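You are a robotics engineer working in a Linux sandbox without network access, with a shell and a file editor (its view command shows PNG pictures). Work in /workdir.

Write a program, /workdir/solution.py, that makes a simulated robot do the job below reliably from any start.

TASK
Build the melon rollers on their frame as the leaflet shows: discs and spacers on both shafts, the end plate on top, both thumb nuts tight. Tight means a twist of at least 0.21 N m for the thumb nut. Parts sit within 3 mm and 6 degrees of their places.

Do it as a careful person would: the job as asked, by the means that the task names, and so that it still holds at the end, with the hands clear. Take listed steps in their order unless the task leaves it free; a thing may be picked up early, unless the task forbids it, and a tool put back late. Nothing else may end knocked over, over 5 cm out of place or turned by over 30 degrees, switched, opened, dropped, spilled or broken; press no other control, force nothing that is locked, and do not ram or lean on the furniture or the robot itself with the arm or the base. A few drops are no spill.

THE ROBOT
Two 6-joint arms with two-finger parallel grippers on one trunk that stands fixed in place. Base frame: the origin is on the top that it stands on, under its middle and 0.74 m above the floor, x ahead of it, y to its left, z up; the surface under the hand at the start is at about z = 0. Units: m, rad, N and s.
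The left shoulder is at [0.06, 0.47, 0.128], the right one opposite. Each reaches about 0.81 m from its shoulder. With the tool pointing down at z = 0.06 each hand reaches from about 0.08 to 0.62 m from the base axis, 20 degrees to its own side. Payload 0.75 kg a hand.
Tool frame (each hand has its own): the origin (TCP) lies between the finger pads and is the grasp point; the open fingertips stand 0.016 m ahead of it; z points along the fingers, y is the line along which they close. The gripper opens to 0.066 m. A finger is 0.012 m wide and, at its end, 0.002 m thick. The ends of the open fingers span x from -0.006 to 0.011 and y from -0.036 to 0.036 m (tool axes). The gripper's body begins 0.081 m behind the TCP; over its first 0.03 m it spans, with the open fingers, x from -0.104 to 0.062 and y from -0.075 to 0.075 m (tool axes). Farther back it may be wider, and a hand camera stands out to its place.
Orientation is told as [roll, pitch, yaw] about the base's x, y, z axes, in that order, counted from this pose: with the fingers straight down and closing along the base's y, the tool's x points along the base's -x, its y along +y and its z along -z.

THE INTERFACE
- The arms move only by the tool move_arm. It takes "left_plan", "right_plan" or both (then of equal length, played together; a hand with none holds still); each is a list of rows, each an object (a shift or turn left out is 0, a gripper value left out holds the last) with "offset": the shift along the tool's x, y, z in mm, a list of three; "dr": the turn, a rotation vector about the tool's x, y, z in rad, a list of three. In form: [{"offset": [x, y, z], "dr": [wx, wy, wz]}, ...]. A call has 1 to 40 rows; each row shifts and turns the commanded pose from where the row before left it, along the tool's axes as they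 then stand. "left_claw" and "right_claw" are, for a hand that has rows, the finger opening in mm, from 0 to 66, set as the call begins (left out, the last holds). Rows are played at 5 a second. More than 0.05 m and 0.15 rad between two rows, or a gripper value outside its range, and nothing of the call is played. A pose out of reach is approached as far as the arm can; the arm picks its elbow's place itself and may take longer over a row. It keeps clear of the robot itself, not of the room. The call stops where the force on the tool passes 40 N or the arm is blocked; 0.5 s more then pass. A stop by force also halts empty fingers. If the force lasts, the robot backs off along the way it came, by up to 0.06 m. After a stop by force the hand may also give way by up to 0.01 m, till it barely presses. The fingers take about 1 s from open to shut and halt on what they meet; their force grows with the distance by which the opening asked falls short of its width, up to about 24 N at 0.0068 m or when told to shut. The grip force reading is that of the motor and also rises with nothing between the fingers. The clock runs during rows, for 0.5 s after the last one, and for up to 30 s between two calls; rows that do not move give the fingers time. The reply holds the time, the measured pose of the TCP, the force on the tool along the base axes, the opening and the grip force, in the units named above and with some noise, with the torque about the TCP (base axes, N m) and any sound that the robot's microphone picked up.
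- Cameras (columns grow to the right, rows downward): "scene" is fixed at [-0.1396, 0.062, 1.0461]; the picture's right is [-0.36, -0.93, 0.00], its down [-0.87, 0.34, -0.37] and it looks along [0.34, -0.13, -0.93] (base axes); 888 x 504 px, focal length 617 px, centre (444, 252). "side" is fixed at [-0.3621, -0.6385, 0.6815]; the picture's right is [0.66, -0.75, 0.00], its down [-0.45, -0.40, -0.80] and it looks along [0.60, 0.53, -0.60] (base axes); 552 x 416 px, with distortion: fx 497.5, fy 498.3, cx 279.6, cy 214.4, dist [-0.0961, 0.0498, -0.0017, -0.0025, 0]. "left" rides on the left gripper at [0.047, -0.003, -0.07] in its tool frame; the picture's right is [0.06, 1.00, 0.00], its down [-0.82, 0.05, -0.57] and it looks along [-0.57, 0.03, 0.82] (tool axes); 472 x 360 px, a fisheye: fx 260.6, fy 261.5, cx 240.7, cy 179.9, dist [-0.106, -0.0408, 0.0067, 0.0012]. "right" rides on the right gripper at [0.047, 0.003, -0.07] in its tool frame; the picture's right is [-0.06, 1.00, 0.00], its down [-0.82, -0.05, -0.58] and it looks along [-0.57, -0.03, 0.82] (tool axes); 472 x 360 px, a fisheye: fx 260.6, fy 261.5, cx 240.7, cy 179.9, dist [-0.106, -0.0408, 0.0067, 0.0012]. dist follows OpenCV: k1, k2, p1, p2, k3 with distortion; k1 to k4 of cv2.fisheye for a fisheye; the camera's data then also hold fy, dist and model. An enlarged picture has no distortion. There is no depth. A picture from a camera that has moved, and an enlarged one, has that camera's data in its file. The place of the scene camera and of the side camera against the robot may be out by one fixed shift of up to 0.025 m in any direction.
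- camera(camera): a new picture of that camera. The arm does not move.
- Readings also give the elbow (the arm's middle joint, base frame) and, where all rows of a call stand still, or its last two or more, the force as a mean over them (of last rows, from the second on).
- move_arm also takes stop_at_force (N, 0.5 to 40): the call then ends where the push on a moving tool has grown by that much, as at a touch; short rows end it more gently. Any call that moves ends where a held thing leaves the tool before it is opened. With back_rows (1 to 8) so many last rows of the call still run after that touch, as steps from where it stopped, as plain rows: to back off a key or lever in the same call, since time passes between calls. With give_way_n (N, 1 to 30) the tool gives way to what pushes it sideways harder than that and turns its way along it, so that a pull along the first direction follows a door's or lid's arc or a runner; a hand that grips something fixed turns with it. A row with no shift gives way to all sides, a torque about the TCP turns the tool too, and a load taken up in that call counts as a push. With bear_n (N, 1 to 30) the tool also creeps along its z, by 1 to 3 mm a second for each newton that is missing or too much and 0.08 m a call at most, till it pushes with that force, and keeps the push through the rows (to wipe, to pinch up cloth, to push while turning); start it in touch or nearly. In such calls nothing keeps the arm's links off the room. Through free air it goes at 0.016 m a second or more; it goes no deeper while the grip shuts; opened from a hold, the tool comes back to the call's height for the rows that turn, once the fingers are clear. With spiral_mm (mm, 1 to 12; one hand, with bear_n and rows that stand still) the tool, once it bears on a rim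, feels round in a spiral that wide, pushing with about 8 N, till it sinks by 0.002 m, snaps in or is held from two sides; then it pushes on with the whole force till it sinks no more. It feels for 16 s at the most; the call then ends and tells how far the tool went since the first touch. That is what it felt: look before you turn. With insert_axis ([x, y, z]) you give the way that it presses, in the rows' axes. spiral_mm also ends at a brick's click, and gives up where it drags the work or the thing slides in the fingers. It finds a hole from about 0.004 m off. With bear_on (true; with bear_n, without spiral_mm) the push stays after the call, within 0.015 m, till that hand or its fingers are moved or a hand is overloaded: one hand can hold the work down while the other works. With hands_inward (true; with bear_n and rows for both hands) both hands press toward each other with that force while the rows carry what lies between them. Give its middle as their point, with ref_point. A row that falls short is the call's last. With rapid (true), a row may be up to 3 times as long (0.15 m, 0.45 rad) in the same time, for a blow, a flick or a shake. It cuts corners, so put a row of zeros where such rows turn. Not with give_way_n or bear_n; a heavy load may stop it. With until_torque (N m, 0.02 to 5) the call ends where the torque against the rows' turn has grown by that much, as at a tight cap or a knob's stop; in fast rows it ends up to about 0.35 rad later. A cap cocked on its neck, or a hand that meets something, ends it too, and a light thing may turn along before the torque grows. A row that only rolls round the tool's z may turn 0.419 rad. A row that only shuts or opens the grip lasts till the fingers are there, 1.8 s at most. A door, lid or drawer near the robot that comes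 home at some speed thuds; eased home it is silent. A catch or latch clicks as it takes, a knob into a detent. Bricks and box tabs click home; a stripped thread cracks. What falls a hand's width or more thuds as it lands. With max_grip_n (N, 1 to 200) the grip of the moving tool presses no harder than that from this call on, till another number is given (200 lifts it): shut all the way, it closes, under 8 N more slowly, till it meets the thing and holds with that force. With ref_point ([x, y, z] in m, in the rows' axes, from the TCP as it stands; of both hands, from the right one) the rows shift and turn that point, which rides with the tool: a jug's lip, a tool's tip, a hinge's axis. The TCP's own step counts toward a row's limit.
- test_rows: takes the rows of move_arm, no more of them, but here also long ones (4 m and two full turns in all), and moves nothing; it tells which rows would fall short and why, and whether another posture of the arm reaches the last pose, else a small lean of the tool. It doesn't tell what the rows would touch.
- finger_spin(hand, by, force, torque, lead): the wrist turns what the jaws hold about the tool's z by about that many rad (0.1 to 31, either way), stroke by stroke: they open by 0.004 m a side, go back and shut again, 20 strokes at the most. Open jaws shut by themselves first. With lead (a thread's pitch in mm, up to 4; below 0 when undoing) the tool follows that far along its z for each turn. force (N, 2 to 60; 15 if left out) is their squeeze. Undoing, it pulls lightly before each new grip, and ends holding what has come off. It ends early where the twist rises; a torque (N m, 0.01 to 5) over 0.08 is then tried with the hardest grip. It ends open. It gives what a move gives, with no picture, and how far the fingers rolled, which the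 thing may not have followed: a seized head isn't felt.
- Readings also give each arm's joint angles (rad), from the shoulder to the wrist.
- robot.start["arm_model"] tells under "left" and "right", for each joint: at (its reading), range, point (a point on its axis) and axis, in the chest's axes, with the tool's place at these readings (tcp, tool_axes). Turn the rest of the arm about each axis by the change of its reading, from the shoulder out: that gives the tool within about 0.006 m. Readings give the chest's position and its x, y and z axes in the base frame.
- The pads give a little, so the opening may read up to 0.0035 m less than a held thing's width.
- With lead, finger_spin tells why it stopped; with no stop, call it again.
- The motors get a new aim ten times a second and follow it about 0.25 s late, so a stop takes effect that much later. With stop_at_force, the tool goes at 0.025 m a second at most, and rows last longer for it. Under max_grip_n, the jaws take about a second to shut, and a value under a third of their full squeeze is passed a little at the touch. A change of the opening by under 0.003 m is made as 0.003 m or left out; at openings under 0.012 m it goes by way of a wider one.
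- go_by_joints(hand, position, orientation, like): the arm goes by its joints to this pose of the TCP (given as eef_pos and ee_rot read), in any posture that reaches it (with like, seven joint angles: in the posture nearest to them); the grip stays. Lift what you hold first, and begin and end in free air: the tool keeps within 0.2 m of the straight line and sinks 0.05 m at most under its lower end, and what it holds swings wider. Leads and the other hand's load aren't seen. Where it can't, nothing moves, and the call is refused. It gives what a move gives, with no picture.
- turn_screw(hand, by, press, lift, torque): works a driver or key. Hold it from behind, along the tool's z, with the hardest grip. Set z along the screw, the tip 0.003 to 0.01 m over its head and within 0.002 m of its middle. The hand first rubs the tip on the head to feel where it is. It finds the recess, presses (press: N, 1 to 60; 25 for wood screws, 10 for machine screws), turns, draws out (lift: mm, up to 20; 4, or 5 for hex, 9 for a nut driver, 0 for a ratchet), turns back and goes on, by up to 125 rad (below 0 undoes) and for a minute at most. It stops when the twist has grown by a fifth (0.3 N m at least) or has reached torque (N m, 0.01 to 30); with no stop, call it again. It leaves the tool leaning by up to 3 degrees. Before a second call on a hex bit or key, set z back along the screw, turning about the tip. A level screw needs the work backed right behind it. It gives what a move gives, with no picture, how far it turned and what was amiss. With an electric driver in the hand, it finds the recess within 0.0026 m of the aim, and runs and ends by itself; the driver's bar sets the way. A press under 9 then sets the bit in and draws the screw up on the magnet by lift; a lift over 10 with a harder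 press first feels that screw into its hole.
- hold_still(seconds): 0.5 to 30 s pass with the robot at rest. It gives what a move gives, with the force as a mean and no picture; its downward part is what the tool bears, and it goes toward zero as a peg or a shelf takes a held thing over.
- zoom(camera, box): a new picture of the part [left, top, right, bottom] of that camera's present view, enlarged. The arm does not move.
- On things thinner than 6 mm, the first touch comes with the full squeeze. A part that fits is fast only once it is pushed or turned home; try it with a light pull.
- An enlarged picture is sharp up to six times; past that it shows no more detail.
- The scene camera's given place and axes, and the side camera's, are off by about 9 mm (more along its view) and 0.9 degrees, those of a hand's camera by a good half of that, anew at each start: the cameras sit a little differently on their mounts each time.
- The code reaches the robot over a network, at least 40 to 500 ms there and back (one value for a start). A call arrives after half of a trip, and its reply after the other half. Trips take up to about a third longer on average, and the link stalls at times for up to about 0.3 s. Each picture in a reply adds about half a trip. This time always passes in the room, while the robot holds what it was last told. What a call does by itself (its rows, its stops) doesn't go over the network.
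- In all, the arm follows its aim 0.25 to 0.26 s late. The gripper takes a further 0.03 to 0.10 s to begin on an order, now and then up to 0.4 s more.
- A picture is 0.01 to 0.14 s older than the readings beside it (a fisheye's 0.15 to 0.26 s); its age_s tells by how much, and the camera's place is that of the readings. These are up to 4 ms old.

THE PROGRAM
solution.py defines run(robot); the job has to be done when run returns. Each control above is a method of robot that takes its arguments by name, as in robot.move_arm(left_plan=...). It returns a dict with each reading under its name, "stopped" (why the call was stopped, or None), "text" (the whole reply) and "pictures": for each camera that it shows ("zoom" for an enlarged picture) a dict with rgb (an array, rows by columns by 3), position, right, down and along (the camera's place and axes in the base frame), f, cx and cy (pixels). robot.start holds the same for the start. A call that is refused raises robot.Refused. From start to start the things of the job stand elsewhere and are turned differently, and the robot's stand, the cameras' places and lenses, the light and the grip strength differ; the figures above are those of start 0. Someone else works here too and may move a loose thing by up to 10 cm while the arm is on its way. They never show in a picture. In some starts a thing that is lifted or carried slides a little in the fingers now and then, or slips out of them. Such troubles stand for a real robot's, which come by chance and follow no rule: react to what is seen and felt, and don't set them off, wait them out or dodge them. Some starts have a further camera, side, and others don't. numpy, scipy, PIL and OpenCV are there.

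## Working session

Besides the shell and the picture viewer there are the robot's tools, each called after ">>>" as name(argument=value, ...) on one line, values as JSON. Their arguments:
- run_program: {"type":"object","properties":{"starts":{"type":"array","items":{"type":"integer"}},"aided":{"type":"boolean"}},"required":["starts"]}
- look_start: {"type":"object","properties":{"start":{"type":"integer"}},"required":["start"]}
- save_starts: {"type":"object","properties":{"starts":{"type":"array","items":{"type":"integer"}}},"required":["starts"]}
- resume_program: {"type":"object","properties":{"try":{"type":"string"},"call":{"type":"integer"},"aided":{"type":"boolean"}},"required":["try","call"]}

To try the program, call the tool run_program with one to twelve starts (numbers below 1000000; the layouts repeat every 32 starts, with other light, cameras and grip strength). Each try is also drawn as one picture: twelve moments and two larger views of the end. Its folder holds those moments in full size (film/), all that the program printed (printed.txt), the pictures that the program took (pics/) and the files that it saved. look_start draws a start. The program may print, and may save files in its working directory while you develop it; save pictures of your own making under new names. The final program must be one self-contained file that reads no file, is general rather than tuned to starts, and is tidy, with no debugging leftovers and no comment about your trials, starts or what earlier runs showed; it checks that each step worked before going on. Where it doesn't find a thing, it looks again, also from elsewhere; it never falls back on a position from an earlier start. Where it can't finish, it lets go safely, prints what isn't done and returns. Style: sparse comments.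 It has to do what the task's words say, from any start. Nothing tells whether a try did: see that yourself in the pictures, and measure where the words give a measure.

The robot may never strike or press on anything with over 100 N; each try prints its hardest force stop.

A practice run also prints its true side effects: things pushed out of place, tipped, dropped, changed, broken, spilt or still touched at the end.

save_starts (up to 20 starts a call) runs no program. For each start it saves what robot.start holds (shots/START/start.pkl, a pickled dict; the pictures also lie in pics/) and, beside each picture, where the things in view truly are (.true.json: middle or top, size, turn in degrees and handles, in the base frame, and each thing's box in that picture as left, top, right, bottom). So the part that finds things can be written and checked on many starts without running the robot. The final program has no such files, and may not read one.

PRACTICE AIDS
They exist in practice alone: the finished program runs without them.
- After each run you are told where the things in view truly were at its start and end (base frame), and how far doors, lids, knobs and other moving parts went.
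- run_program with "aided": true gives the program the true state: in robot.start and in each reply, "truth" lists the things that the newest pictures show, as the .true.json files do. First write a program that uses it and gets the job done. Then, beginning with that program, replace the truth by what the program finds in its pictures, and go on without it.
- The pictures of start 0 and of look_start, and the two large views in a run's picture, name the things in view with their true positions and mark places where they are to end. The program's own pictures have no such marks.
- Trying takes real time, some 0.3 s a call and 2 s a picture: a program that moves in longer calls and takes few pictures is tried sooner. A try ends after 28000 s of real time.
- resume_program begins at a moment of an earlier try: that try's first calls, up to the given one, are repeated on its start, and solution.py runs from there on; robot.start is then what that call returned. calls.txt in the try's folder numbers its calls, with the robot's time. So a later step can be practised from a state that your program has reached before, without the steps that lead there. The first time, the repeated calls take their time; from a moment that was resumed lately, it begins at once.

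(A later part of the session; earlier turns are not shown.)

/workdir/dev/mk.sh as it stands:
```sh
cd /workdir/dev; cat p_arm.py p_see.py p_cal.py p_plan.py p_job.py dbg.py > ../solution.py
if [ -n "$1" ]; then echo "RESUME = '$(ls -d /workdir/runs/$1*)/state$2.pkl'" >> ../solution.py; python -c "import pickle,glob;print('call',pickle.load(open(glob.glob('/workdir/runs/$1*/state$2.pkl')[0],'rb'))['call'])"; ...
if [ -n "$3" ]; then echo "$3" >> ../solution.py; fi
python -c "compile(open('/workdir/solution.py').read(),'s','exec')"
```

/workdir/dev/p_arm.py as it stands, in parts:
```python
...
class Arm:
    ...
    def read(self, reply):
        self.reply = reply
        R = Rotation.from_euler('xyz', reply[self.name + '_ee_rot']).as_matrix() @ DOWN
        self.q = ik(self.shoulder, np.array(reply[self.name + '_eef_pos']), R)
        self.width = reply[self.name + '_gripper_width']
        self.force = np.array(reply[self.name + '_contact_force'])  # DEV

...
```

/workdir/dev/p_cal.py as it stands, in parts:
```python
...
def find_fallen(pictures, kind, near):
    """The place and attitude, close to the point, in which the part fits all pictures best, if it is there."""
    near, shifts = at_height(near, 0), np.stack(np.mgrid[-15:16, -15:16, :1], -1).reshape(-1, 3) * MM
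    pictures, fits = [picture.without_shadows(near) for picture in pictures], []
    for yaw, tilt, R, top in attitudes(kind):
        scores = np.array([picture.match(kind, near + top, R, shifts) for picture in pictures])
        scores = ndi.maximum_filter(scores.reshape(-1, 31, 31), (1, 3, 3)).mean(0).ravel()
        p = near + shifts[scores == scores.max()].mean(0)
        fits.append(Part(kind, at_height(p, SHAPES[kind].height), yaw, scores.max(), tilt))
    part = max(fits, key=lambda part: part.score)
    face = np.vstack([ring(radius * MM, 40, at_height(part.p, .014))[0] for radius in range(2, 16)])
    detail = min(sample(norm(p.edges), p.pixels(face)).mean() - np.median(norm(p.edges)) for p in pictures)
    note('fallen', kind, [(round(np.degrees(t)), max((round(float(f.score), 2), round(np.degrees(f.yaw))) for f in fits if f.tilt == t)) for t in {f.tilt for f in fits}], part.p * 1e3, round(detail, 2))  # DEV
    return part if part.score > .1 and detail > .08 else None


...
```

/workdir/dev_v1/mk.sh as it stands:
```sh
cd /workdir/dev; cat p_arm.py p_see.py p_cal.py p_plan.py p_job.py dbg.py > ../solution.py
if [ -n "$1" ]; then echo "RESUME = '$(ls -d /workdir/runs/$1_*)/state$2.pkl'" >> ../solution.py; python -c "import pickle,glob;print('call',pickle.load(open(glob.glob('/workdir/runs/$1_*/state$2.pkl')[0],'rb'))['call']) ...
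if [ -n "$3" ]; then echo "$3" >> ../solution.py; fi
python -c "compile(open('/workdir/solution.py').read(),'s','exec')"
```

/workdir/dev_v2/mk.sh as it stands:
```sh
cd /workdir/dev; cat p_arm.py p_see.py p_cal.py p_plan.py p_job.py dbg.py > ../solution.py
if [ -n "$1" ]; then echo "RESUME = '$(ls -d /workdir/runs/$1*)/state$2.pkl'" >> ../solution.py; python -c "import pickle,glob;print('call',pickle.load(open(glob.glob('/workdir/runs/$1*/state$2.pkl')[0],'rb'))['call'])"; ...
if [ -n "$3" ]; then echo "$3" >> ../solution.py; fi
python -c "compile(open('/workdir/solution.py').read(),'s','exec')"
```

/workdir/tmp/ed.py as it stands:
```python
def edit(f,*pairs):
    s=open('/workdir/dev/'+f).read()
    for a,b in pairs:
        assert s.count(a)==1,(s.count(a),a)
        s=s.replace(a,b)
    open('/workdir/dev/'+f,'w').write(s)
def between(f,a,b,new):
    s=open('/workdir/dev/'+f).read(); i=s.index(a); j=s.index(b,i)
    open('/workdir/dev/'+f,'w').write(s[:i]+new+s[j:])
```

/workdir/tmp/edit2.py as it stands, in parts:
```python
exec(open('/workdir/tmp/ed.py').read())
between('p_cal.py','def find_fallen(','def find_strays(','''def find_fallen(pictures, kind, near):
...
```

```bash
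cd /workdir; python - <<'EOF'
exec(open('/workdir/tmp/ed.py').read())
edit('p_cal.py',("    part = max(fits, key=lambda part: part.score)\n","    # The hub of an upturned nut shows only faintly.\n    part = max(fits, key=lambda part: part.score * (1.2 if part.tilt > 3 else 1))\n"),
("detail > .08","detail > .06"))
EOF
bash dev/mk.sh; rm -rf dev_v3; cp -r dev dev_v3
```

```text
(no output)
```

>>> run_program(starts=[7,9,10,11,12,14,15,16])

```text
start 7: the program ran to its end; ended at 1467 s after 900 calls; force stops 0; side effects: none; picture: runs/033_start7/film.png
truly, at the start (base frame, m): large disc middle [0.255, -0.374, 0.009], turned -61.0 degrees; large disc middle [0.341, 0.287, 0.009], turned 90.0 degrees; medium disc middle [0.365, -0.487, 0.009], turned 24.0 degrees; medium disc middle [0.342, 0.037, 0.009], turned -72.0 degrees; small disc middle [0.0, 0.088, 0.009], turned -16.0 degrees; small disc middle [0.159, -0.187, 0.009], turned -52.0 degrees; spacer sleeve middle [0.429, -0.089, 0.01], turned 0.0 degrees; spacer sleeve middle [0.442, 0.264, 0.01], turned 74.0 degrees; small disc middle [0.413, -0.241, 0.009], turned 20.0 degrees; small disc middle [0.117, -0.051, 0.009], turned -44.0 degrees; medium disc middle [0.078, 0.277, 0.009], turned -25.0 degrees; medium disc middle [0.246, -0.286, 0.009], turned 8.0 degrees; large disc middle [0.242, 0.254, 0.009], turned -160.0 degrees; large disc middle [0.043, -0.265, 0.009], turned -76.0 degrees; end plate middle [0.33, -0.115, 0.006], turned 103.0 degrees; thumb nut middle [0.266, 0.122, 0.009], turned -32.0 degrees
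truly, at the end (base frame, m): large disc middle [0.225, -0.094, 0.125], turned 125.0 degrees; large disc middle [0.225, -0.006, 0.125], turned 80.0 degrees; medium disc middle [0.225, -0.093, 0.037], turned 85.0 degrees; medium disc middle [0.225, -0.005, 0.108], turned -114.0 degrees; small disc middle [0.225, -0.005, 0.091], turned -78.0 degrees; small disc middle [0.225, -0.094, 0.091], turned -63.0 degrees; spacer sleeve middle [0.225, -0.093, 0.073], turned 18.0 degrees; spacer sleeve middle [0.225, -0.006, 0.073], turned 13.0 degrees; small disc middle [0.225, -0.093, 0.054], turned 55.0 degrees; small disc middle [0.226, -0.005, 0.054], turned -21.0 degrees; medium disc middle [0.225, -0.006, 0.037], turned -31.0 degrees; medium disc middle [0.224, -0.093, 0.108], turned 27.0 degrees; large disc middle [0.225, -0.005, 0.021], turned 144.0 degrees; large disc middle [0.225, -0.094, 0.021], turned -106.0 degrees; end plate middle [0.224, -0.049, 0.142], turned 90.0 degrees; thumb nut middle [0.225, -0.006, 0.156], turned 18.0 degrees
time 1467.2 left 0 noticed large disc [ 178.5 -402.1   17. ] 1.5334512327399261|SETBACK 166.0 the part is no longer there|SETBACK 929.3 the hand would fall short|SETBACK 933.7 the hand would fall short|SETBACK 937.4 the hand would fall short

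start 9: the program ran to its end; ended at 1402 s after 815 calls; force stops 0; side effects: none; picture: runs/033_start9/film.png
truly, at the start (base frame, m): large disc middle [0.115, -0.082, 0.009], turned -39.0 degrees; large disc middle [0.396, 0.202, 0.009], turned -86.0 degrees; medium disc middle [0.193, -0.162, 0.009], turned -163.0 degrees; medium disc middle [0.106, 0.021, 0.009], turned -4.0 degrees; small disc middle [0.228, 0.122, 0.009], turned -110.0 degrees; small disc middle [0.43, -0.117, 0.009], turned 132.0 degrees; spacer sleeve middle [0.368, 0.452, 0.01], turned -18.0 degrees; spacer sleeve middle [0.171, 0.397, 0.01], turned 15.0 degrees; small disc middle [0.285, -0.162, 0.009], turned -70.0 degrees; small disc middle [0.366, -0.286, 0.009], turned -48.0 degrees; medium disc middle [0.185, 0.258, 0.009], turned 27.0 degrees; medium disc middle [0.03, -0.126, 0.009], turned -10.0 degrees; large disc middle [0.414, 0.312, 0.009], turned 125.0 degrees; large disc middle [0.275, -0.43, 0.009], turned 136.0 degrees; end plate middle [0.396, 0.007, 0.006], turned 120.0 degrees; thumb nut middle [0.305, 0.307, 0.009], turned 135.0 degrees
truly, at the end (base frame, m): large disc middle [0.225, -0.043, 0.125], turned -48.0 degrees; large disc middle [0.226, 0.044, 0.021], turned -114.0 degrees; medium disc middle [0.225, -0.043, 0.037], turned -163.0 degrees; medium disc middle [0.226, 0.045, 0.108], turned 5.0 degrees; small disc middle [0.226, 0.045, 0.054], turned -117.0 degrees; small disc middle [0.226, 0.045, 0.091], turned -176.0 degrees; spacer sleeve middle [0.226, 0.045, 0.073], turned -79.0 degrees; spacer sleeve middle [0.225, -0.044, 0.073], turned 151.0 degrees; small disc middle [0.225, -0.043, 0.054], turned -64.0 degrees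; small disc middle [0.226, -0.044, 0.091], turned -5.0 degrees; medium disc middle [0.225, 0.045, 0.037], turned 16.0 degrees; medium disc middle [0.225, -0.044, 0.108], turned -29.0 degrees; large disc middle [0.226, 0.045, 0.125], turned 87.0 degrees; large disc middle [0.226, -0.043, 0.021], turned -159.0 degrees; end plate middle [0.225, 0.0, 0.142], turned 90.0 degrees; thumb nut middle [0.226, 0.045, 0.156], turned 167.0 degrees
time 1401.9 left 0

start 10: the program ran to its end; ended at 1700 s after 1055 calls; force stops 0; side effects: none; picture: runs/033_start10/film.png
truly, at the start (base frame, m): large disc middle [0.33, -0.184, 0.009], turned -172.0 degrees; large disc middle [0.397, 0.128, 0.009], turned -36.0 degrees; medium disc middle [0.418, -0.091, 0.009], turned -153.0 degrees; medium disc middle [0.222, 0.451, 0.009], turned -80.0 degrees; small disc middle [0.299, 0.111, 0.009], turned -53.0 degrees; small disc middle [0.42, -0.187, 0.009], turned -21.0 degrees; spacer sleeve middle [0.172, 0.271, 0.01], turned -90.0 degrees; spacer sleeve middle [0.272, 0.286, 0.01], turned -171.0 degrees; small disc middle [0.085, 0.012, 0.009], turned 55.0 degrees; small disc middle [0.0, -0.196, 0.009], turned -10.0 degrees; medium disc middle [0.071, 0.147, 0.009], turned -27.0 degrees; medium disc middle [0.489, -0.135, 0.009], turned -173.0 degrees; large disc middle [0.208, 0.358, 0.009], turned -62.0 degrees; large disc middle [0.212, -0.114, 0.009], turned -23.0 degrees; end plate middle [0.367, 0.028, 0.006], turned -169.0 degrees; thumb nut middle [0.43, 0.446, 0.009], turned -20.0 degrees
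truly, at the end (base frame, m): large disc middle [0.226, 0.145, 0.125], turned -110.0 degrees; large disc middle [0.226, 0.144, 0.021], turned -55.0 degrees; medium disc middle [0.225, 0.057, 0.108], turned -96.0 degrees; medium disc middle [0.226, 0.144, 0.037], turned -135.0 degrees; small disc middle [0.225, 0.057, 0.054], turned -75.0 degrees; small disc middle [0.225, 0.057, 0.091], turned 38.0 degrees; spacer sleeve middle [0.225, 0.056, 0.073], turned -100.0 degrees; spacer sleeve middle [0.226, 0.145, 0.073], turned 166.0 degrees; small disc middle [0.226, 0.145, 0.054], turned 7.0 degrees; small disc middle [0.226, 0.145, 0.091], turned -7.0 degrees; medium disc middle [0.226, 0.057, 0.037], turned -1.0 degrees; medium disc middle [0.226, 0.145, 0.108], turned -75.0 degrees; large disc middle [0.225, 0.056, 0.021], turned -86.0 degrees; large disc middle [0.225, 0.057, 0.125], turned 16.0 degrees; end plate middle [0.226, 0.1, 0.142], turned 90.0 degrees; thumb nut middle [0.226, 0.057, 0.156], turned 8.0 degrees
time 1700.3 left 0

start 11: the program ran to its end; ended at 1639 s after 845 calls; force stops 0; side effects: none; picture: runs/033_start11/film.png
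truly, at the start (base frame, m): large disc middle [0.192, -0.155, 0.009], turned 131.0 degrees; large disc middle [0.319, 0.329, 0.009], turned -8.0 degrees; medium disc middle [0.516, -0.315, 0.009], turned 147.0 degrees; medium disc middle [0.208, 0.106, 0.009], turned -88.0 degrees; small disc middle [0.348, 0.017, 0.009], turned 50.0 degrees; small disc middle [0.276, -0.452, 0.009], turned 103.0 degrees; spacer sleeve middle [0.417, 0.094, 0.01], turned -13.0 degrees; spacer sleeve middle [0.471, 0.228, 0.01], turned -23.0 degrees; small disc middle [0.297, -0.215, 0.009], turned 30.0 degrees; small disc middle [0.463, -0.388, 0.009], turned -77.0 degrees; medium disc middle [0.221, 0.368, 0.009], turned 170.0 degrees; medium disc middle [0.203, -0.292, 0.009], turned -99.0 degrees; large disc middle [0.325, 0.164, 0.009], turned -49.0 degrees; large disc middle [0.342, -0.348, 0.009], turned -147.0 degrees; end plate middle [0.412, -0.11, 0.006], turned 92.0 degrees; thumb nut middle [0.188, 0.469, 0.009], turned 36.0 degrees
truly, at the end (base frame, m): large disc middle [0.274, -0.044, 0.125], turned 119.0 degrees; large disc middle [0.275, 0.043, 0.125], turned -47.0 degrees; medium disc middle [0.274, -0.045, 0.108], turned -173.0 degrees; medium disc middle [0.275, 0.043, 0.108], turned -77.0 degrees; small disc middle [0.274, -0.044, 0.054], turned -46.0 degrees; small disc middle [0.274, -0.045, 0.091], turned 164.0 degrees; spacer sleeve middle [0.274, -0.044, 0.073], turned -75.0 degrees; spacer sleeve middle [0.275, 0.043, 0.073], turned -56.0 degrees; small disc middle [0.276, 0.044, 0.054], turned 82.0 degrees; small disc middle [0.276, 0.043, 0.091], turned -7.0 degrees; medium disc middle [0.275, 0.043, 0.037], turned 133.0 degrees; medium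 disc middle [0.275, -0.044, 0.037], turned -89.0 degrees; large disc middle [0.275, 0.043, 0.021], turned -60.0 degrees; large disc middle [0.274, -0.045, 0.021], turned -105.0 degrees; end plate middle [0.275, 0.0, 0.142], turned -91.0 degrees; thumb nut middle [0.275, 0.043, 0.156], turned 52.0 degrees
time 1638.4 left 0

start 12: the program ran to its end; ended at 1913 s after 1049 calls; force stops 0; side effects: none; picture: runs/033_start12/film.png
truly, at the start (base frame, m): large disc middle [0.263, -0.122, 0.009], turned -12.0 degrees; large disc middle [0.269, 0.242, 0.009], turned 94.0 degrees; medium disc middle [0.396, -0.146, 0.009], turned 63.0 degrees; medium disc middle [0.005, 0.104, 0.009], turned -126.0 degrees; small disc middle [0.268, 0.463, 0.009], turned -48.0 degrees; small disc middle [0.135, -0.102, 0.009], turned 99.0 degrees; spacer sleeve middle [0.289, 0.069, 0.01], turned 175.0 degrees; spacer sleeve middle [0.028, 0.228, 0.01], turned 83.0 degrees; small disc middle [0.444, 0.121, 0.009], turned -56.0 degrees; small disc middle [0.12, -0.355, 0.009], turned -114.0 degrees; medium disc middle [0.046, 0.343, 0.009], turned -28.0 degrees; medium disc middle [0.416, 0.218, 0.009], turned -35.0 degrees; large disc middle [0.438, 0.005, 0.009], turned -59.0 degrees; large disc middle [0.361, -0.314, 0.009], turned -175.0 degrees; end plate middle [0.35, 0.05, 0.006], turned -87.0 degrees; thumb nut middle [0.362, 0.434, 0.009], turned 54.0 degrees
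truly, at the end (base frame, m): large disc middle [0.225, 0.007, 0.021], turned -46.0 degrees; large disc middle [0.226, 0.095, 0.021], turned 69.0 degrees; medium disc middle [0.225, 0.006, 0.037], turned 48.0 degrees; medium disc middle [0.225, 0.007, 0.108], turned -95.0 degrees; small disc middle [0.225, 0.007, 0.091], turned -134.0 degrees; small disc middle [0.225, 0.006, 0.054], turned 125.0 degrees; spacer sleeve middle [0.225, 0.094, 0.073], turned 164.0 degrees; spacer sleeve middle [0.225, 0.006, 0.073], turned 113.0 degrees; small disc middle [0.225, 0.094, 0.054], turned -86.0 degrees; small disc middle [0.225, 0.094, 0.091], turned 104.0 degrees; medium disc middle [0.225, 0.095, 0.108], turned -5.0 degrees; medium disc middle [0.225, 0.095, 0.037], turned -67.0 degrees; large disc middle [0.226, 0.095, 0.125], turned -17.0 degrees; large disc middle [0.225, 0.007, 0.125], turned -84.0 degrees; end plate middle [0.226, 0.05, 0.142], turned -90.0 degrees; thumb nut middle [0.225, 0.007, 0.156], turned 52.0 degrees
time 1913.1 left 0 noticed small disc [187.2 501.4  17. ] 1.6748687664129744|SETBACK 512.4 the part is no longer there|SETBACK 679.3 the hand would fall short|SETBACK 792.6 the hand fell short|SETBACK 801.5 the hand would fall short|SETBACK 806.8 the hand would fall short|noticed medium disc [119.7  67.2  17. ] 1.677710979721994|SETBACK 1066.8 the part is no longer there|SETBACK 1352.3 the part has slid in the fingers|SETBACK 1643.9 stopped in row 8 (right hand): the held thing left the tool; the |noticed thumb nut [436.  -73.8  17. ] 3.2491571117757307|noticed spacer [558.2 -48.4  20. ] 1.0707401011128188|noticed spacer [ 564.4 -109.9   20. ] 0.5547174431603424

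start 14: the program ran to its end; ended at 1763 s after 1019 calls; force stops 0; side effects: none; picture: runs/033_start14/film.png
truly, at the start (base frame, m): large disc middle [0.378, -0.156, 0.009], turned -32.0 degrees; large disc middle [0.071, 0.344, 0.009], turned 176.0 degrees; medium disc middle [0.365, -0.073, 0.009], turned -66.0 degrees; medium disc middle [0.163, 0.04, 0.009], turned -176.0 degrees; small disc middle [0.515, 0.013, 0.009], turned 58.0 degrees; small disc middle [0.231, -0.274, 0.009], turned -179.0 degrees; spacer sleeve middle [0.275, 0.184, 0.01], turned -19.0 degrees; spacer sleeve middle [0.226, 0.492, 0.01], turned -106.0 degrees; small disc middle [0.392, -0.337, 0.009], turned 36.0 degrees; small disc middle [0.136, -0.27, 0.009], turned -21.0 degrees; medium disc middle [0.299, 0.357, 0.009], turned 123.0 degrees; medium disc middle [0.496, -0.274, 0.009], turned -72.0 degrees; large disc middle [0.466, 0.224, 0.009], turned 33.0 degrees; large disc middle [0.295, -0.372, 0.009], turned -20.0 degrees; end plate middle [0.4, 0.063, 0.006], turned -91.0 degrees; thumb nut middle [0.261, 0.25, 0.009], turned -96.0 degrees
truly, at the end (base frame, m): large disc middle [0.275, 0.006, 0.021], turned 63.0 degrees; large disc middle [0.275, 0.094, 0.125], turned 168.0 degrees; medium disc middle [0.274, 0.006, 0.108], turned 11.0 degrees; medium disc middle [0.275, 0.094, 0.108], turned -166.0 degrees; small disc middle [0.276, 0.093, 0.054], turned 73.0 degrees; small disc middle [0.275, 0.006, 0.091], turned -87.0 degrees; spacer sleeve middle [0.276, 0.094, 0.073], turned -35.0 degrees; spacer sleeve middle [0.275, 0.006, 0.073], turned -112.0 degrees; small disc middle [0.275, 0.094, 0.091], turned 115.0 degrees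; small disc middle [0.275, 0.005, 0.054], turned 49.0 degrees; medium disc middle [0.276, 0.093, 0.037], turned 78.0 degrees; medium disc middle [0.275, 0.006, 0.037], turned 33.0 degrees; large disc middle [0.275, 0.094, 0.021], turned 12.0 degrees; large disc middle [0.274, 0.006, 0.125], turned -53.0 degrees; end plate middle [0.275, 0.05, 0.142], turned -91.0 degrees; thumb nut middle [0.275, 0.094, 0.156], turned -51.0 degrees
time 1762.8 left 0 noticed spacer [206.3 398.7  20. ] 1.4849027132400268|SETBACK 579.5 the part is no longer there|noticed large disc [155.2  46.7  17. ] 1.6193004791427636|SETBACK 1055.5 the part is no longer there|SETBACK 1172.0 the hand did not arrive|SETBACK 1227.9 the hand did not arrive|SETBACK 1268.0 the hand did not arrive|SETBACK 1317.7 the hand did not arrive|SETBACK 1375.1 the hand did not arrive

start 15: the program ran to its end; ended at 1415 s after 868 calls; force stops 0; side effects: none; picture: runs/033_start15/film.png
truly, at the start (base frame, m): large disc middle [0.153, -0.307, 0.009], turned 125.0 degrees; large disc middle [0.535, 0.243, 0.009], turned -179.0 degrees; medium disc middle [0.318, -0.199, 0.009], turned -162.0 degrees; medium disc middle [0.245, 0.326, 0.009], turned -106.0 degrees; small disc middle [0.179, 0.234, 0.009], turned 174.0 degrees; small disc middle [0.37, -0.118, 0.009], turned -169.0 degrees; spacer sleeve middle [0.426, -0.062, 0.01], turned -74.0 degrees; spacer sleeve middle [0.256, 0.232, 0.01], turned -99.0 degrees; small disc middle [0.187, 0.017, 0.009], turned 163.0 degrees; small disc middle [0.12, 0.089, 0.009], turned 17.0 degrees; medium disc middle [0.565, 0.323, 0.009], turned 144.0 degrees; medium disc middle [0.025, -0.112, 0.009], turned 1.0 degrees; large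 disc middle [0.375, 0.416, 0.009], turned 153.0 degrees; large disc middle [0.406, -0.296, 0.009], turned -46.0 degrees; end plate middle [0.443, 0.102, 0.006], turned -177.0 degrees; thumb nut middle [0.366, -0.053, 0.009], turned 144.0 degrees
truly, at the end (base frame, m): large disc middle [0.276, -0.045, 0.021], turned 133.0 degrees; large disc middle [0.276, 0.043, 0.125], turned 141.0 degrees; medium disc middle [0.275, -0.045, 0.037], turned -144.0 degrees; medium disc middle [0.276, 0.043, 0.037], turned -141.0 degrees; small disc middle [0.276, 0.043, 0.091], turned 173.0 degrees; small disc middle [0.275, -0.044, 0.054], turned -164.0 degrees; spacer sleeve middle [0.275, -0.045, 0.073], turned -42.0 degrees; spacer sleeve middle [0.275, 0.043, 0.073], turned -109.0 degrees; small disc middle [0.275, -0.045, 0.091], turned 150.0 degrees; small disc middle [0.276, 0.044, 0.054], turned 38.0 degrees; medium disc middle [0.275, 0.044, 0.108], turned 94.0 degrees; medium disc middle [0.275, -0.044, 0.108], turned -30.0 degrees; large disc middle [0.276, 0.044, 0.021], turned 106.0 degrees; large disc middle [0.275, -0.045, 0.125], turned -5.0 degrees; end plate middle [0.276, 0.0, 0.142], turned -90.0 degrees; thumb nut middle [0.276, 0.043, 0.156], turned 7.0 degrees
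time 1414.5 left 0

start 16: the program ran to its end; ended at 1558 s after 934 calls; force stops 0; side effects: none; picture: runs/033_start16/film.png
truly, at the start (base frame, m): large disc middle [0.074, -0.319, 0.009], turned -163.0 degrees; large disc middle [0.238, 0.296, 0.009], turned 115.0 degrees; medium disc middle [0.359, -0.129, 0.009], turned 24.0 degrees; medium disc middle [0.415, 0.152, 0.009], turned -138.0 degrees; small disc middle [0.323, 0.358, 0.009], turned 88.0 degrees; small disc middle [0.427, -0.177, 0.009], turned -87.0 degrees; spacer sleeve middle [0.504, 0.029, 0.01], turned 131.0 degrees; spacer sleeve middle [0.373, 0.221, 0.01], turned 60.0 degrees; small disc middle [0.487, -0.232, 0.009], turned 162.0 degrees; small disc middle [0.261, -0.297, 0.009], turned -29.0 degrees; medium disc middle [0.127, 0.092, 0.009], turned 88.0 degrees; medium disc middle [0.375, -0.364, 0.009], turned -97.0 degrees; large disc middle [0.115, 0.015, 0.009], turned 144.0 degrees; large disc middle [0.265, -0.166, 0.009], turned -106.0 degrees; end plate middle [0.418, 0.017, 0.006], turned -93.0 degrees; thumb nut middle [0.159, 0.348, 0.009], turned -154.0 degrees
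truly, at the end (base frame, m): large disc middle [0.275, -0.044, 0.125], turned 176.0 degrees; large disc middle [0.276, 0.044, 0.021], turned 95.0 degrees; medium disc middle [0.274, -0.044, 0.108], turned 33.0 degrees; medium disc middle [0.276, 0.043, 0.037], turned -157.0 degrees; small disc middle [0.275, 0.043, 0.054], turned 48.0 degrees; small disc middle [0.275, -0.044, 0.054], turned -68.0 degrees; spacer sleeve middle [0.275, -0.044, 0.073], turned 107.0 degrees; spacer sleeve middle [0.275, 0.043, 0.073], turned 34.0 degrees; small disc middle [0.275, -0.044, 0.091], turned -13.0 degrees; medium disc middle [0.275, 0.044, 0.108], turned 107.0 degrees; medium disc middle [0.274, -0.045, 0.037], turned -44.0 degrees; large disc middle [0.276, 0.044, 0.125], turned 165.0 degrees; large disc middle [0.274, -0.045, 0.021], turned -94.0 degrees; end plate middle [0.274, 0.0, 0.142], turned 89.0 degrees; thumb nut middle [0.275, 0.044, 0.156], turned -103.0 degrees; thumb nut middle [0.275, -0.044, 0.156], turned -109.0 degrees
time 1557.8 left 0
```

```bash
cd /workdir; python tmp/st.py 033; for s in 7 9 10 11 12 14 15 16; do echo == $s; grep " turn " runs/033_start$s/log.txt | awk '{printf "%s/%s/%s/%s%s ", $3,$4,$5,$(NF-5),($NF=="True"?"*":"")}' | cut -c1-900; echo; grep "seated thumb" runs/033_start$s/log.txt | cut -c1-80; done
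```

```text
033_start10 grip 33.2 6 2 2 2 2 2 2 2 2 2 6 2 2 2 5 2 2 []
033_start11 grip 33.0 2 2 2 2 2 2 2 5 2 2 2 3 2 2 1 2 2 []
033_start12 grip 28.3 3 2 3 2 2 2 2 2 3 2 8 6 5 2 1 2 2 ['272:he part is no longer there', '367:he hand would fall short', '431:he hand fell short', '438:he hand would fall short', '442:he hand would fall short', '587:the part is no longer there']
033_start14 grip 32.6 2 2 6 2 2 2 2 3 3 2 2 2 2 2 1 4 2 ['323:he part is no longer there', '605:the part is no longer there', '681:the hand did not arrive', '717:the hand did not arrive', '743:the hand did not arrive', '776:the hand did not arrive']
033_start15 grip 22.8 2 2 2 2 3 2 2 2 2 2 2 2 4 3 3 2 2 []
033_start16 grip 28.8 2 3 2 3 2 3 2 5 2 15 5 3 2 3 1 3 2 []
033_start7 grip 33.2 2 3 2 7 2 6 2 2 2 4 2 2 2 2 2 2 2 ['90:he part is no longer there', '570:he hand would fall short', '574:he hand would fall short', '578:he hand would fall short']
033_start9 grip 27.9 2 3 2 2 2 2 2 2 2 2 2 2 2 2 2 2 2 []
close  nut 26 med 0.79 ['0.48 033/11:743', '0.51 033/11:762', '0.56 033/15:748', '0.63 033/14:935']
close acer 21 med 0.89 ['0.05 033/14:320', '0.69 033/14:360', '0.8 033/12:314', '0.81 033/11:331']
close disc 121 med 0.89 ['0.06 033/12:269', '0.08 033/7:87', '0.27 033/14:602', '0.39 033/12:584']
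close late 13 med 0.89 ['0.79 033/16:698', '0.81 033/14:643', '0.83 033/9:591', '0.84 033/10:774']
down 120 med -0.9 ['-3.8 033/14:570', '-3.1 033/15:206', '-2.7 033/16:338', '-2.5 033/15:372']
frame 8 med 0.75 ['0.7 033/11:80', '0.71 033/10:80', '0.71 033/9:80', '0.74 033/12:80']
held  nut 21 med 0.81 ['0.48 033/14:944', '0.53 033/11:771', '0.56 033/16:852', '0.59 033/15:782']
held acer 16 med 0.82 ['0.66 033/11:371', '0.69 033/14:367', '0.69 033/16:359', '0.74 033/14:337']
held disc 97 med 0.87 ['0.49 033/16:512', '0.67 033/14:299', '0.7 033/14:460', '0.7 033/14:619']
held late 9 med 0.8 ['0.32 033/12:754', '0.66 033/9:625', '0.73 033/14:652', '0.75 033/16:732']
seated  nut 32 med 0.68 ['0.54 033/14:1018', '0.54 033/7:806', '0.55 033/11:844', '0.59 033/16:933']
seated acer 16 med 0.79 ['0.77 033/14:353', '0.77 033/7:358', '0.77 033/9:340', '0.78 033/12:335']
seated disc 96 med 0.89 ['0.64 033/10:326', '0.72 033/14:478', '0.74 033/14:313', '0.76 033/14:425']
seated late 8 med 0.72 ['0.46 033/14:660', '0.57 033/11:639', '0.58 033/7:723', '0.7 033/16:744']
stub 131 med 0.92 ['0.63 033/11:612', '0.66 033/11:613', '0.67 033/14:635', '0.68 033/7:687']
stubP 21 med 0.71 ['0.45 033/16:853', '0.63 033/9:746', '0.64 033/14:945', '0.64 033/9:653']
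== 7
0.15/5.598/7.9/0.0288 0.15/5.608/6.8/0.0281 0.15/5.603/5.7/0.0286 0.15/5.594/4.6/0.01 0.15/5.587/3.4/0.0281 0.15/5.599/2.3/0.0284 0.15/3.01/1.2/0.0288* 0.33/0.18/1.2/0.0284* 0.33/0.157/1.2/0.0283* 0.15/5.598/8.1/0.0281 0.15/5.593/7.0/0.03 0.15/5.592/5.9/0.03 0.15/5.586/4.8/0.01 0.15/5.588/3.7/0.03 0.15/5.59/2.6/0.06 0.15/2.969/1.4/0.0281* 0.33/0.338/1.4/-0.18* 0.33/0.415/1.4/0.0283* 

755 seated thumb nut 0 [ 0.1 -0.1  3.9] [ 0.2 -0.6 -0. ] 0.59 ['spacer', 'thumb 
806 seated thumb nut 0 [ 0.2 -0.5 -2.9] [-0.5 -0.2  0. ] 0.54 ['spacer', 'thumb 
845 seated thumb nut 1 [-0.5  0.2  4.1] [0.2 0.4 0. ] 0.68 ['spacer', 'thumb nut
899 seated thumb nut 1 [-0.5  0.4 -2.8] [ 0.1 -0.4  0. ] 0.66 ['spacer', 'thumb 
== 9
0.15/5.605/7.9/[ 0.15/5.611/6.8/0.07 0.15/5.582/5.7/0.0289 0.15/5.6/4.5/0.0289 0.15/5.586/3.4/0.0281 0.15/5.595/2.3/0.1 0.15/3.083/1.2/0.0281* 0.33/0.556/1.2/0.0281* 0.33/0.047/1.2/-0.23* 0.15/5.59/7.6/0.05 0.15/5.601/6.5/0.03 0.15/5.585/5.4/0.0293 0.15/5.599/4.3/0.0281 0.15/5.603/3.2/0.04 0.15/5.594/2.1/0.0293 0.15/3.015/1.0/-0.28* 0.33/0.412/1.0/-0.11* 0.33/0.451/1.0/-0.16* 

668 seated thumb nut 0 [0.2 0.5 3.9] [ 0.4 -0.7 -0. ] 0.72 ['spacer', 'thumb nut
727 seated thumb nut 0 [-0.5 -0.7 -2.5] [-0.2 -0.1  0. ] 0.69 ['spacer', 'thumb 
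766 seated thumb nut 1 [-0.4  0.4  3.6] [ 0.5 -0.3  0. ] 0.7 ['spacer', 'thumb n
814 seated thumb nut 1 [-0.   0.9 -3.3] [-0.2 -0.2 -0. ] 0.62 ['spacer', 'thumb 
== 10
0.15/5.594/6.1/0.0292 0.15/5.585/5.0/0.02 0.15/5.605/3.9/[ 0.15/5.59/2.8/0.0292 0.15/5.593/1.7/0.0284 0.15/5.614/0.6/0.0284 0.15/2.985/-0.6/0.0292* 0.33/0.122/-0.6/0.0284* 0.33/0.122/-0.6/0.0281* 0.15/5.607/6.8/0.06 0.15/5.596/5.6/0.09 0.15/5.589/4.5/0.04 0.15/5.595/3.4/0.08 0.15/5.585/2.3/0.0284 0.15/5.597/1.2/0.0284 0.15/2.987/0.1/-0.27* 0.33/0.116/0.1/-0.24* 0.33/0.129/0.1/-0.23* 

884 seated thumb nut 0 [-0.3  0.9  2.1] [ 0.2 -0.2  0. ] 0.79 ['spacer', 'thumb 
939 seated thumb nut 0 [-0.5  0.5 -5.5] [-0.2  0.2  0. ] 0.63 ['spacer', 'thumb 
999 seated thumb nut 1 [0.1 0.  2.8] [-0.1 -0.4 -0. ] 0.68 ['spacer', 'thumb nut
1054 seated thumb nut 1 [ 0.6  0.5 -4.8] [-0.1 -0.6 -0. ] 0.66 ['spacer', 'thumb
== 11
0.15/5.588/6.8/0.0284 0.15/5.602/5.7/0.02 0.15/5.6/4.6/0.029 0.15/5.592/3.5/0.0284 0.15/5.612/2.4/0.0284 0.15/5.605/1.3/0.029 0.15/2.969/0.1/0.0282* 0.33/0.412/0.1/0.0282* 0.33/0.046/0.1/0.0288* 0.15/5.602/7.4/0.08 0.15/5.598/6.2/0.04 0.15/5.601/5.1/0.07 0.15/5.581/4.0/0.05 0.15/5.603/2.9/0.0282 0.15/5.615/1.8/0.029 0.15/3.068/0.7/-0.23* 0.33/0.121/0.7/-0.16* 0.33/0.033/0.7/-0.1* 

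672 seated thumb nut 0 [-0.1 -0.5  2.8] [-0.1 -0.7  0. ] 0.7 ['spacer', 'thumb n
735 seated thumb nut 0 [-0.6 -0.3 -3.2] [-0.4  0.1  0. ] 0.68 ['spacer', 'thumb 
788 seated thumb nut 1 [ 0.2 -1.3  3.4] [-0.2 -0.3  0. ] 0.62 ['spacer', 'thumb 
844 seated thumb nut 1 [ 0.3 -1.7 -3.2] [ 0.9 -0.2 -0. ] 0.55 ['spacer', 'thumb 
== 12
0.15/5.597/7.2/0.06 0.15/5.602/6.1/0.05 0.15/5.603/5.0/0.0287 0.15/5.599/3.9/0.05 0.15/5.601/2.8/0.0289 0.15/5.61/1.7/0.0289 0.15/2.959/0.6/-0.34* 0.33/0.354/0.6/-0.18* 0.33/0.311/0.6/-0.27* 0.15/5.593/7.6/-0.03 0.15/5.603/6.4/0.02 0.15/5.598/5.3/0.03 0.15/5.603/4.2/0.06 0.15/5.584/3.1/0.07 0.15/5.595/2.0/0.0291 0.15/3.004/0.9/-0.23* 0.33/0.418/0.9/-0.12* 0.33/0.497/0.9/-0.06* 

826 seated thumb nut 0 [-0.1  1.1  3.2] [ 0.1 -0.2  0. ] 0.74 ['spacer', 'thumb 
897 seated thumb nut 0 [-0.1  1.  -3.7] [-0.  -0.4  0. ] 0.7 ['spacer', 'thumb n
992 seated thumb nut 1 [-0.2 -0.6  3.6] [-0.1 -0.  -0. ] 0.73 ['spacer', 'thumb 
1048 seated thumb nut 1 [-0.4  1.  -3.7] [-0.2 -0.2 -0. ] 0.69 ['spacer', 'thumb
== 14
0.15/5.595/6.4/0.0288 0.15/5.591/5.3/0.0282 0.15/5.605/4.2/0.0288 0.15/5.601/3.1/0.1 0.15/5.6/2.0/0.1 0.15/5.601/0.9/0.07 0.15/3.133/-0.3/-0.23* 0.33/0.139/-0.3/0.0284* 0.33/0.121/-0.3/0.0284* 0.15/5.597/7.8/0.04 0.15/5.589/6.7/0.05 0.15/5.591/5.6/0.0284 0.15/5.59/4.4/0.07 0.15/5.593/3.3/0.029 0.15/5.597/2.2/0.0286 0.15/2.952/1.1/0.0282* 0.33/0.271/1.1/0.0282* 0.33/0.282/1.1/0.0282* 

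859 seated thumb nut 0 [ 0.3 -0.3  2.4] [0.2 0.  0. ] 0.67 ['spacer', 'thumb nut
927 seated thumb nut 0 [ 0.   0.3 -4.8] [-0.8 -0.4  0. ] 0.71 ['spacer', 'thumb 
964 seated thumb nut 1 [-1.  -1.   3.8] [0.5 0.1 0. ] 0.61 ['spacer', 'thumb nut
1018 seated thumb nut 1 [-0.7 -1.6 -2.8] [0.7 0.  0. ] 0.54 ['spacer', 'thumb nu
== 15
0.15/5.595/7.9/0.0293 0.15/5.602/6.8/0.02 0.15/5.602/5.7/0.03 0.15/5.592/4.6/0.01 0.15/5.596/3.5/0.0285 0.15/5.601/2.4/0.05 0.15/3.235/1.2/0.0285* 0.33/0.092/1.2/0.0285* 0.33/0.114/1.2/0.0285* 0.15/5.592/8.1/0.0293 0.15/5.591/7.0/0.0285 0.15/5.614/5.9/0.09 0.15/5.585/4.8/0.02 0.15/5.593/3.7/0.04 0.15/5.601/2.5/0.01 0.15/3.28/1.4/-0.23* 0.33/0.69/1.4/0.0273* 0.33/0.735/1.4/-0.16* 

686 seated thumb nut 0 [-0.4 -0.2  3.9] [ 0.5 -0.3 -0. ] 0.7 ['spacer', 'thumb n
741 seated thumb nut 0 [-0.1 -0.2 -2.9] [-0.3  0.1  0. ] 0.63 ['spacer', 'thumb 
801 seated thumb nut 1 [-0.7 -0.3  4.1] [ 0.2 -0.2  0. ] 0.68 ['spacer', 'thumb 
867 seated thumb nut 1 [-0.3 -1.  -3.2] [-0.  -0.3  0. ] 0.7 ['spacer', 'thumb n
== 16
0.15/5.602/8.1/0.0288 0.15/5.586/7.0/0.029 0.15/5.605/5.9/0.04 0.15/5.593/4.8/0.0285 0.15/5.584/3.7/0.05 0.15/5.589/2.5/0.0283 0.15/2.982/1.4/0.0283* 0.33/0.274/1.4/0.0283* 0.33/0.295/1.4/0.0283* 0.15/5.59/8.4/0.03 0.15/5.607/7.3/0.05 0.15/5.596/6.2/0.05 0.15/5.592/5.1/0.03 0.15/5.6/4.0/0.04 0.15/5.589/2.9/0.029 0.15/3.0/1.8/[* 0.33/0.438/1.8/[* 0.33/0.458/1.8/-0.07* 

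783 seated thumb nut 0 [-0.3 -0.7  4.1] [ 0.8 -0.7 -0. ] 0.73 ['spacer', 'thumb 
837 seated thumb nut 0 [-1.4 -0.9 -2.5] [ 0.1  0.1 -0. ] 0.64 ['spacer', 'thumb 
870 seated thumb nut 1 [-0.8 -0.6  4.4] [-0.  -0.1 -0. ] 0.65 ['spacer', 'thumb 
933 seated thumb nut 1 [-0.5 -0.5 -2.6] [ 0.3 -0.   0. ] 0.59 ['spacer', 'thumb 
```

```bash
cd /workdir; awk '$1>=655 && $1<=865' runs/033_start14/log.txt | grep -v "creep" | cut -c1-170
```

```text
655 down [0.4 0.5 0.2] [ 4.1 -6.   0. ]
660 seated end plate 0 [-0.8 -0.2 -0.2] [-0.1  0.5  0.3] 0.46 ['spacer', 'thumb nut']
660 STEP 15 ('thumb nut', 0) 1136.6
660 pick 1011.0 thumb nut right [ 301.6 -226.3   17. ] lean 0 cost 0.0
668 close [-0.3 -0.6  0.7] 0.78
671 at [-0.9 -0.   0.3] [-0.8  0.9 -1.3]
672 grip 0.0288 32.5
676 held thumb nut [-0.  -0.1 -2.2] [-0.3 -0.1 -0. ] 0.87
677 stub 0 [-0.9  0.1 -0.6] 0.77
681 SETBACK 1172.0 the hand did not arrive
682 put [140.   0.  17.]
691 pick 1188.7 thumb nut right [140.   0.  17.] lean 0 cost 0.0
698 close [-0.1 -0.2 -1.4] 0.79
703 at [ 0.5 -0.1  1.1] [ 2.   5.9 -0.5]
704 grip 0.0288 32.8
708 held thumb nut [ 0.9 -0.2 -5.3] [-0.1 -0.1 -0. ] 0.87
709 stub 0 [ 0.1  0.  -0.5] 0.74
716 lower [-2.7 -6.4 -0.7] [-3.5 -7.4  6. ]
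717 SETBACK 1227.9 the hand did not arrive
718 put [140.   0.  17.]
727 pick 1245.2 thumb nut right [140.   0.  17.] lean 0 cost 0.0
734 close [ 0.   1.4 -1.5] 0.81
736 at [-0.2 -0.6  0.2] [ -1.4 -10.8  -3. ]
737 grip 0.0288 32.8
741 held thumb nut [ 1.4 -0.  -4.5] [-0.3  0.2 -0. ] 0.85
742 stub 0 [-0.4  0.1 -0.5] 0.71
743 SETBACK 1268.0 the hand did not arrive
744 put [140.   0.  17.]
753 pick 1284.5 thumb nut right [140.   0.  17.] lean 0 cost 0.0
760 close [-0.4  1.5 -1.3] 0.79
764 at [-0.3 -0.6 -0.9] [-0.1  0.2 -2.6]
765 grip 0.0286 33.3
769 held thumb nut [ 1.5 -0.  -3.4] [-0.4 -0.1 -0. ] 0.88
770 stub 0 [ 0.3 -0.  -0.6] 0.73
776 SETBACK 1317.7 the hand did not arrive
777 put [140.   0.  17.]
786 pick 1334.9 thumb nut right [140.   0.  17.] lean 0 cost 0.0
793 close [ 0.1  1.1 -1.5] 0.8
799 at [0.1 0.5 1.2] [ 1.2 -1.1 -3.3]
800 grip 0.0284 33.1
804 held thumb nut [ 0.2 -0.1 -5.2] [-0.3  0.2  0. ] 0.88
805 stub 0 [ 0.  -0.1 -0.7] 0.75
812 lower [-2.6 -5.3 -2.8] [-2.1 -5.   1.7]
813 SETBACK 1375.1 the hand did not arrive
814 put [140.   0.  17.]
823 pick 1392.7 thumb nut right [140.   0.  17.] lean 0 cost 0.0
830 close [ 0.1  0.6 -1.6] 0.8
832 at [ 0.5 -0.5 -1. ] [-1.2 -3.1 -2.8]
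833 grip 0.0282 33.4
837 held thumb nut [ 1.  -0.  -3.2] [-0.5  0.   0. ] 0.89
838 stub 0 [ 0.1  0.3 -0.7] 0.8
845 lower [-2.9 -8.5 -2.9] [-2.4 -3.8 10.7]
853 lower [ 0.4 -0.6 -3.4] [-1.9 -5.   0.6]
859 seated thumb nut 0 [ 0.3 -0.3  2.4] [0.2 0.  0. ] 0.67 ['spacer', 'thumb nut']
```

```bash
cd /workdir; awk '($1>=360 && $1<=470) || ($1>=740 && $1<=800) || ($1>=897 && $1<=975)' runs/033_start12/log.txt | grep -v "creep" | cut -c1-170; echo; awk '($1>=560 && $1<=600)' runs/033_start7/log.txt | grep -v "creep" | cut -c1-170
```

```text
362 seated spacer 1 [ 0.5 -0.2  0.6] [-0.3  0.1 -0. ] 0.8 ['spacer', 'thumb nut']
362 STEP 8 ('small disc', 0) 669.0
362 pick 499.7 small disc right [ 126.2 -354.8   17. ] lean -10 cost 0.2
367 SETBACK 679.3 the hand would fall short
367 pick 673.9 small disc left [187.2 501.4  17. ] lean -10 cost 0.3
375 close [-0.4  0.3  1.1] 0.93
377 at [-0.6 -0.1  1.8] [-1.8 -2.2 -1.2]
378 grip 0.0315 29.2
379 put [120.  80.  17.]
387 pick 717.5 small disc left [120.  80.  17.] lean 0 cost 0.0
394 close [0.4 0.4 0.3] 0.9
398 at [-0.2 -0.3 -0.1] [-0.3 -2.7 -2.5]
399 grip 0.0315 28.6
403 held small disc [ 1.1  0.1 -3.2] [0.5 0.2 0.1] 0.9
404 stub 0 [-0.2  0.3 -0.1] 0.93
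410 lower [  0.7   1.  -11.2] [-0.1  1.7 -1.2]
416 lower [-0.5  0.8 -1.3] [0.6 0.9 7.5]
419 lower [ -0.   -0.3 -11.1] [ 0.7 -5.7 -0.8]
420 down [-0.4  0.5 -0.1] [ 1.4 -4.3  0.7]
425 seated small disc 0 [-0.3  0.8  0.2] [-0.   0.1  0. ] 0.95 ['small disc']
425 STEP 9 ('small disc', 1) 779.1
425 pick 684.7 small disc right [ 126.2 -354.8   17. ] lean -31 cost 0.6
431 SETBACK 792.6 the hand fell short
434 pick 797.5 small disc right [ 126.2 -354.8   17. ] lean -10 cost 2.6
438 SETBACK 801.5 the hand would fall short
438 pick 801.5 small disc right [ 126.2 -354.8   17. ] lean -10 cost 2.7
442 SETBACK 806.8 the hand would fall short
442 pick 806.8 small disc right [ 126.2 -354.8   17. ] lean -31 cost 3.2
449 close [-0.  -0.1  0.7] 0.89
451 at [-0.1 -0.1 -0.3] [-0.3  4.6 -0.7]
452 grip 0.0304 29.2
453 put [120. -40.  17.]
453 dip 21
461 pick 784.5 small disc left [120. -40.  17.] lean 0 cost 0.1
469 close [-0.9  1.7 -0.1] 0.89
740 stub 1 [-0.1 -0.1  0.2] 0.79
740 pick 1329.7 end plate left [352.2  52.9  12. ] lean 0 cost 0.1
747 close [-0.2  1.3 -0.4] 0.95
749 at [ 0.3 -0.9  0.5] [-0.5  0.1 -2. ]
750 grip 0.0556 28.3
754 held end plate [ 0.  -2.  -9.2] [ 0.  -2.4 -1.2] 0.32
754 SETBACK 1352.3 the part has slid in the fingers
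754 put [100. 100.  12.]
765 stub 0 [ 0.  -0.  -0.2] 0.79
766 stub 1 [-0.  -0.1  0. ] 0.8
766 pick 1371.0 end plate left [100. 100.  12.] lean 0 cost 0.0
773 close [ 0.9 -0.8 -1.2] 0.94
776 at [-0.2 -0.3  0.1] [-0.3 -5.4  1.8]
777 grip 0.0556 29.3
782 held end plate [ 1.2  0.1 -8.8] [ 0.5 -0.6 -0. ] 0.83
787 lower [ 0.2 -1.5 -7.8] [ 1.6 -5.1  0.2]
788 down [ 0.1 -1.5  1. ] [ 0.8 -5.1 -0.5]
793 seated end plate 0 [ 0.4 -1.  -0.9] [-0.4  0.2  0.4] 0.72 ['spacer', 'thumb nut']
793 STEP 15 ('thumb nut', 0) 1414.2
793 pick 1414.2 thumb nut left [361.5 437.6  17. ] lean 0 cost 0.0
800 close [-0.9  0.3  0.9] 0.82
897 seated thumb nut 0 [-0.1  1.  -3.7] [-0.  -0.4  0. ] 0.7 ['spacer', 'thumb nut']
897 STEP 16 ('thumb nut', 1) 1615.0
897 pick 1267.7 thumb nut right [445.8 -73.5  17. ] lean 10 cost 0.2
905 close [-0.1  0.   0.1] 0.79
911 at [-0.6 -1.2 -0.2] [-1.9 -1.5 -1.5]
912 grip 0.0284 28.6
913 SETBACK 1643.9 stopped in row 8 (right hand): the held thing left the tool; the commanded pose is now the measured one
929 noticed thumb nut [436.  -73.8  17. ] 3.2491571117757307
929 noticed spacer [558.2 -48.4  20. ] 1.0707401011128188
929 noticed spacer [ 564.4 -109.9   20. ] 0.5547174431603424
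938 fallen thumb nut [(0, (0.49, 0)), (90, (0.17, 72)), (41, (0.31, 216)), (180, (0.29, 0))] [435.5 -73.8  17. ] 0.26
938 pick 1689.1 thumb nut right [435.5 -73.8  17. ] lean 10 cost 0.2
945 close [0.2 0.2 0.2] 0.74
951 at [ 0.1 -0.1  0.9] [9.9 9.3 0.6]
952 grip 0.0286 29.1
953 put [100.  80.  17.]
961 pick 1620.0 thumb nut left [100.  80.  17.] lean 0 cost 0.0
969 close [ 2.7  4.  -0.1] 0.81
972 at [0.5 0.7 0.7] [-0.8  4.2 -1.9]
973 grip 0.0286 28.3

560 down [ 0.2 -0.7  0.8] [-4.  11.3 -8.2]
565 seated medium disc 1 [-0.1 -0.1  1.4] [-0. -0. -0.] 0.97 ['medium disc']
565 STEP 12 ('large disc', 0) 920.7
565 pick 868.2 large disc right [ 178.5 -402.1   17. ] lean 0 cost 3.0
570 SETBACK 929.3 the hand would fall short
570 pick 929.3 large disc right [ 178.5 -402.1   17. ] lean 0 cost 3.1
574 SETBACK 933.7 the hand would fall short
574 pick 933.7 large disc right [ 178.5 -402.1   17. ] lean 0 cost 3.6
578 SETBACK 937.4 the hand would fall short
578 pick 937.4 large disc right [ 178.5 -402.1   17. ] lean -18 cost 0.3
585 close [-0.1 -0.2  0.5] 0.92
587 at [0.3 0.5 0.4] [ 2.5 -0.6 -2.3]
588 grip 0.0465 32.1
589 put [100. -80.  17.]
598 pick 972.1 large disc right [100. -80.  17.] lean 0 cost 0.1
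```

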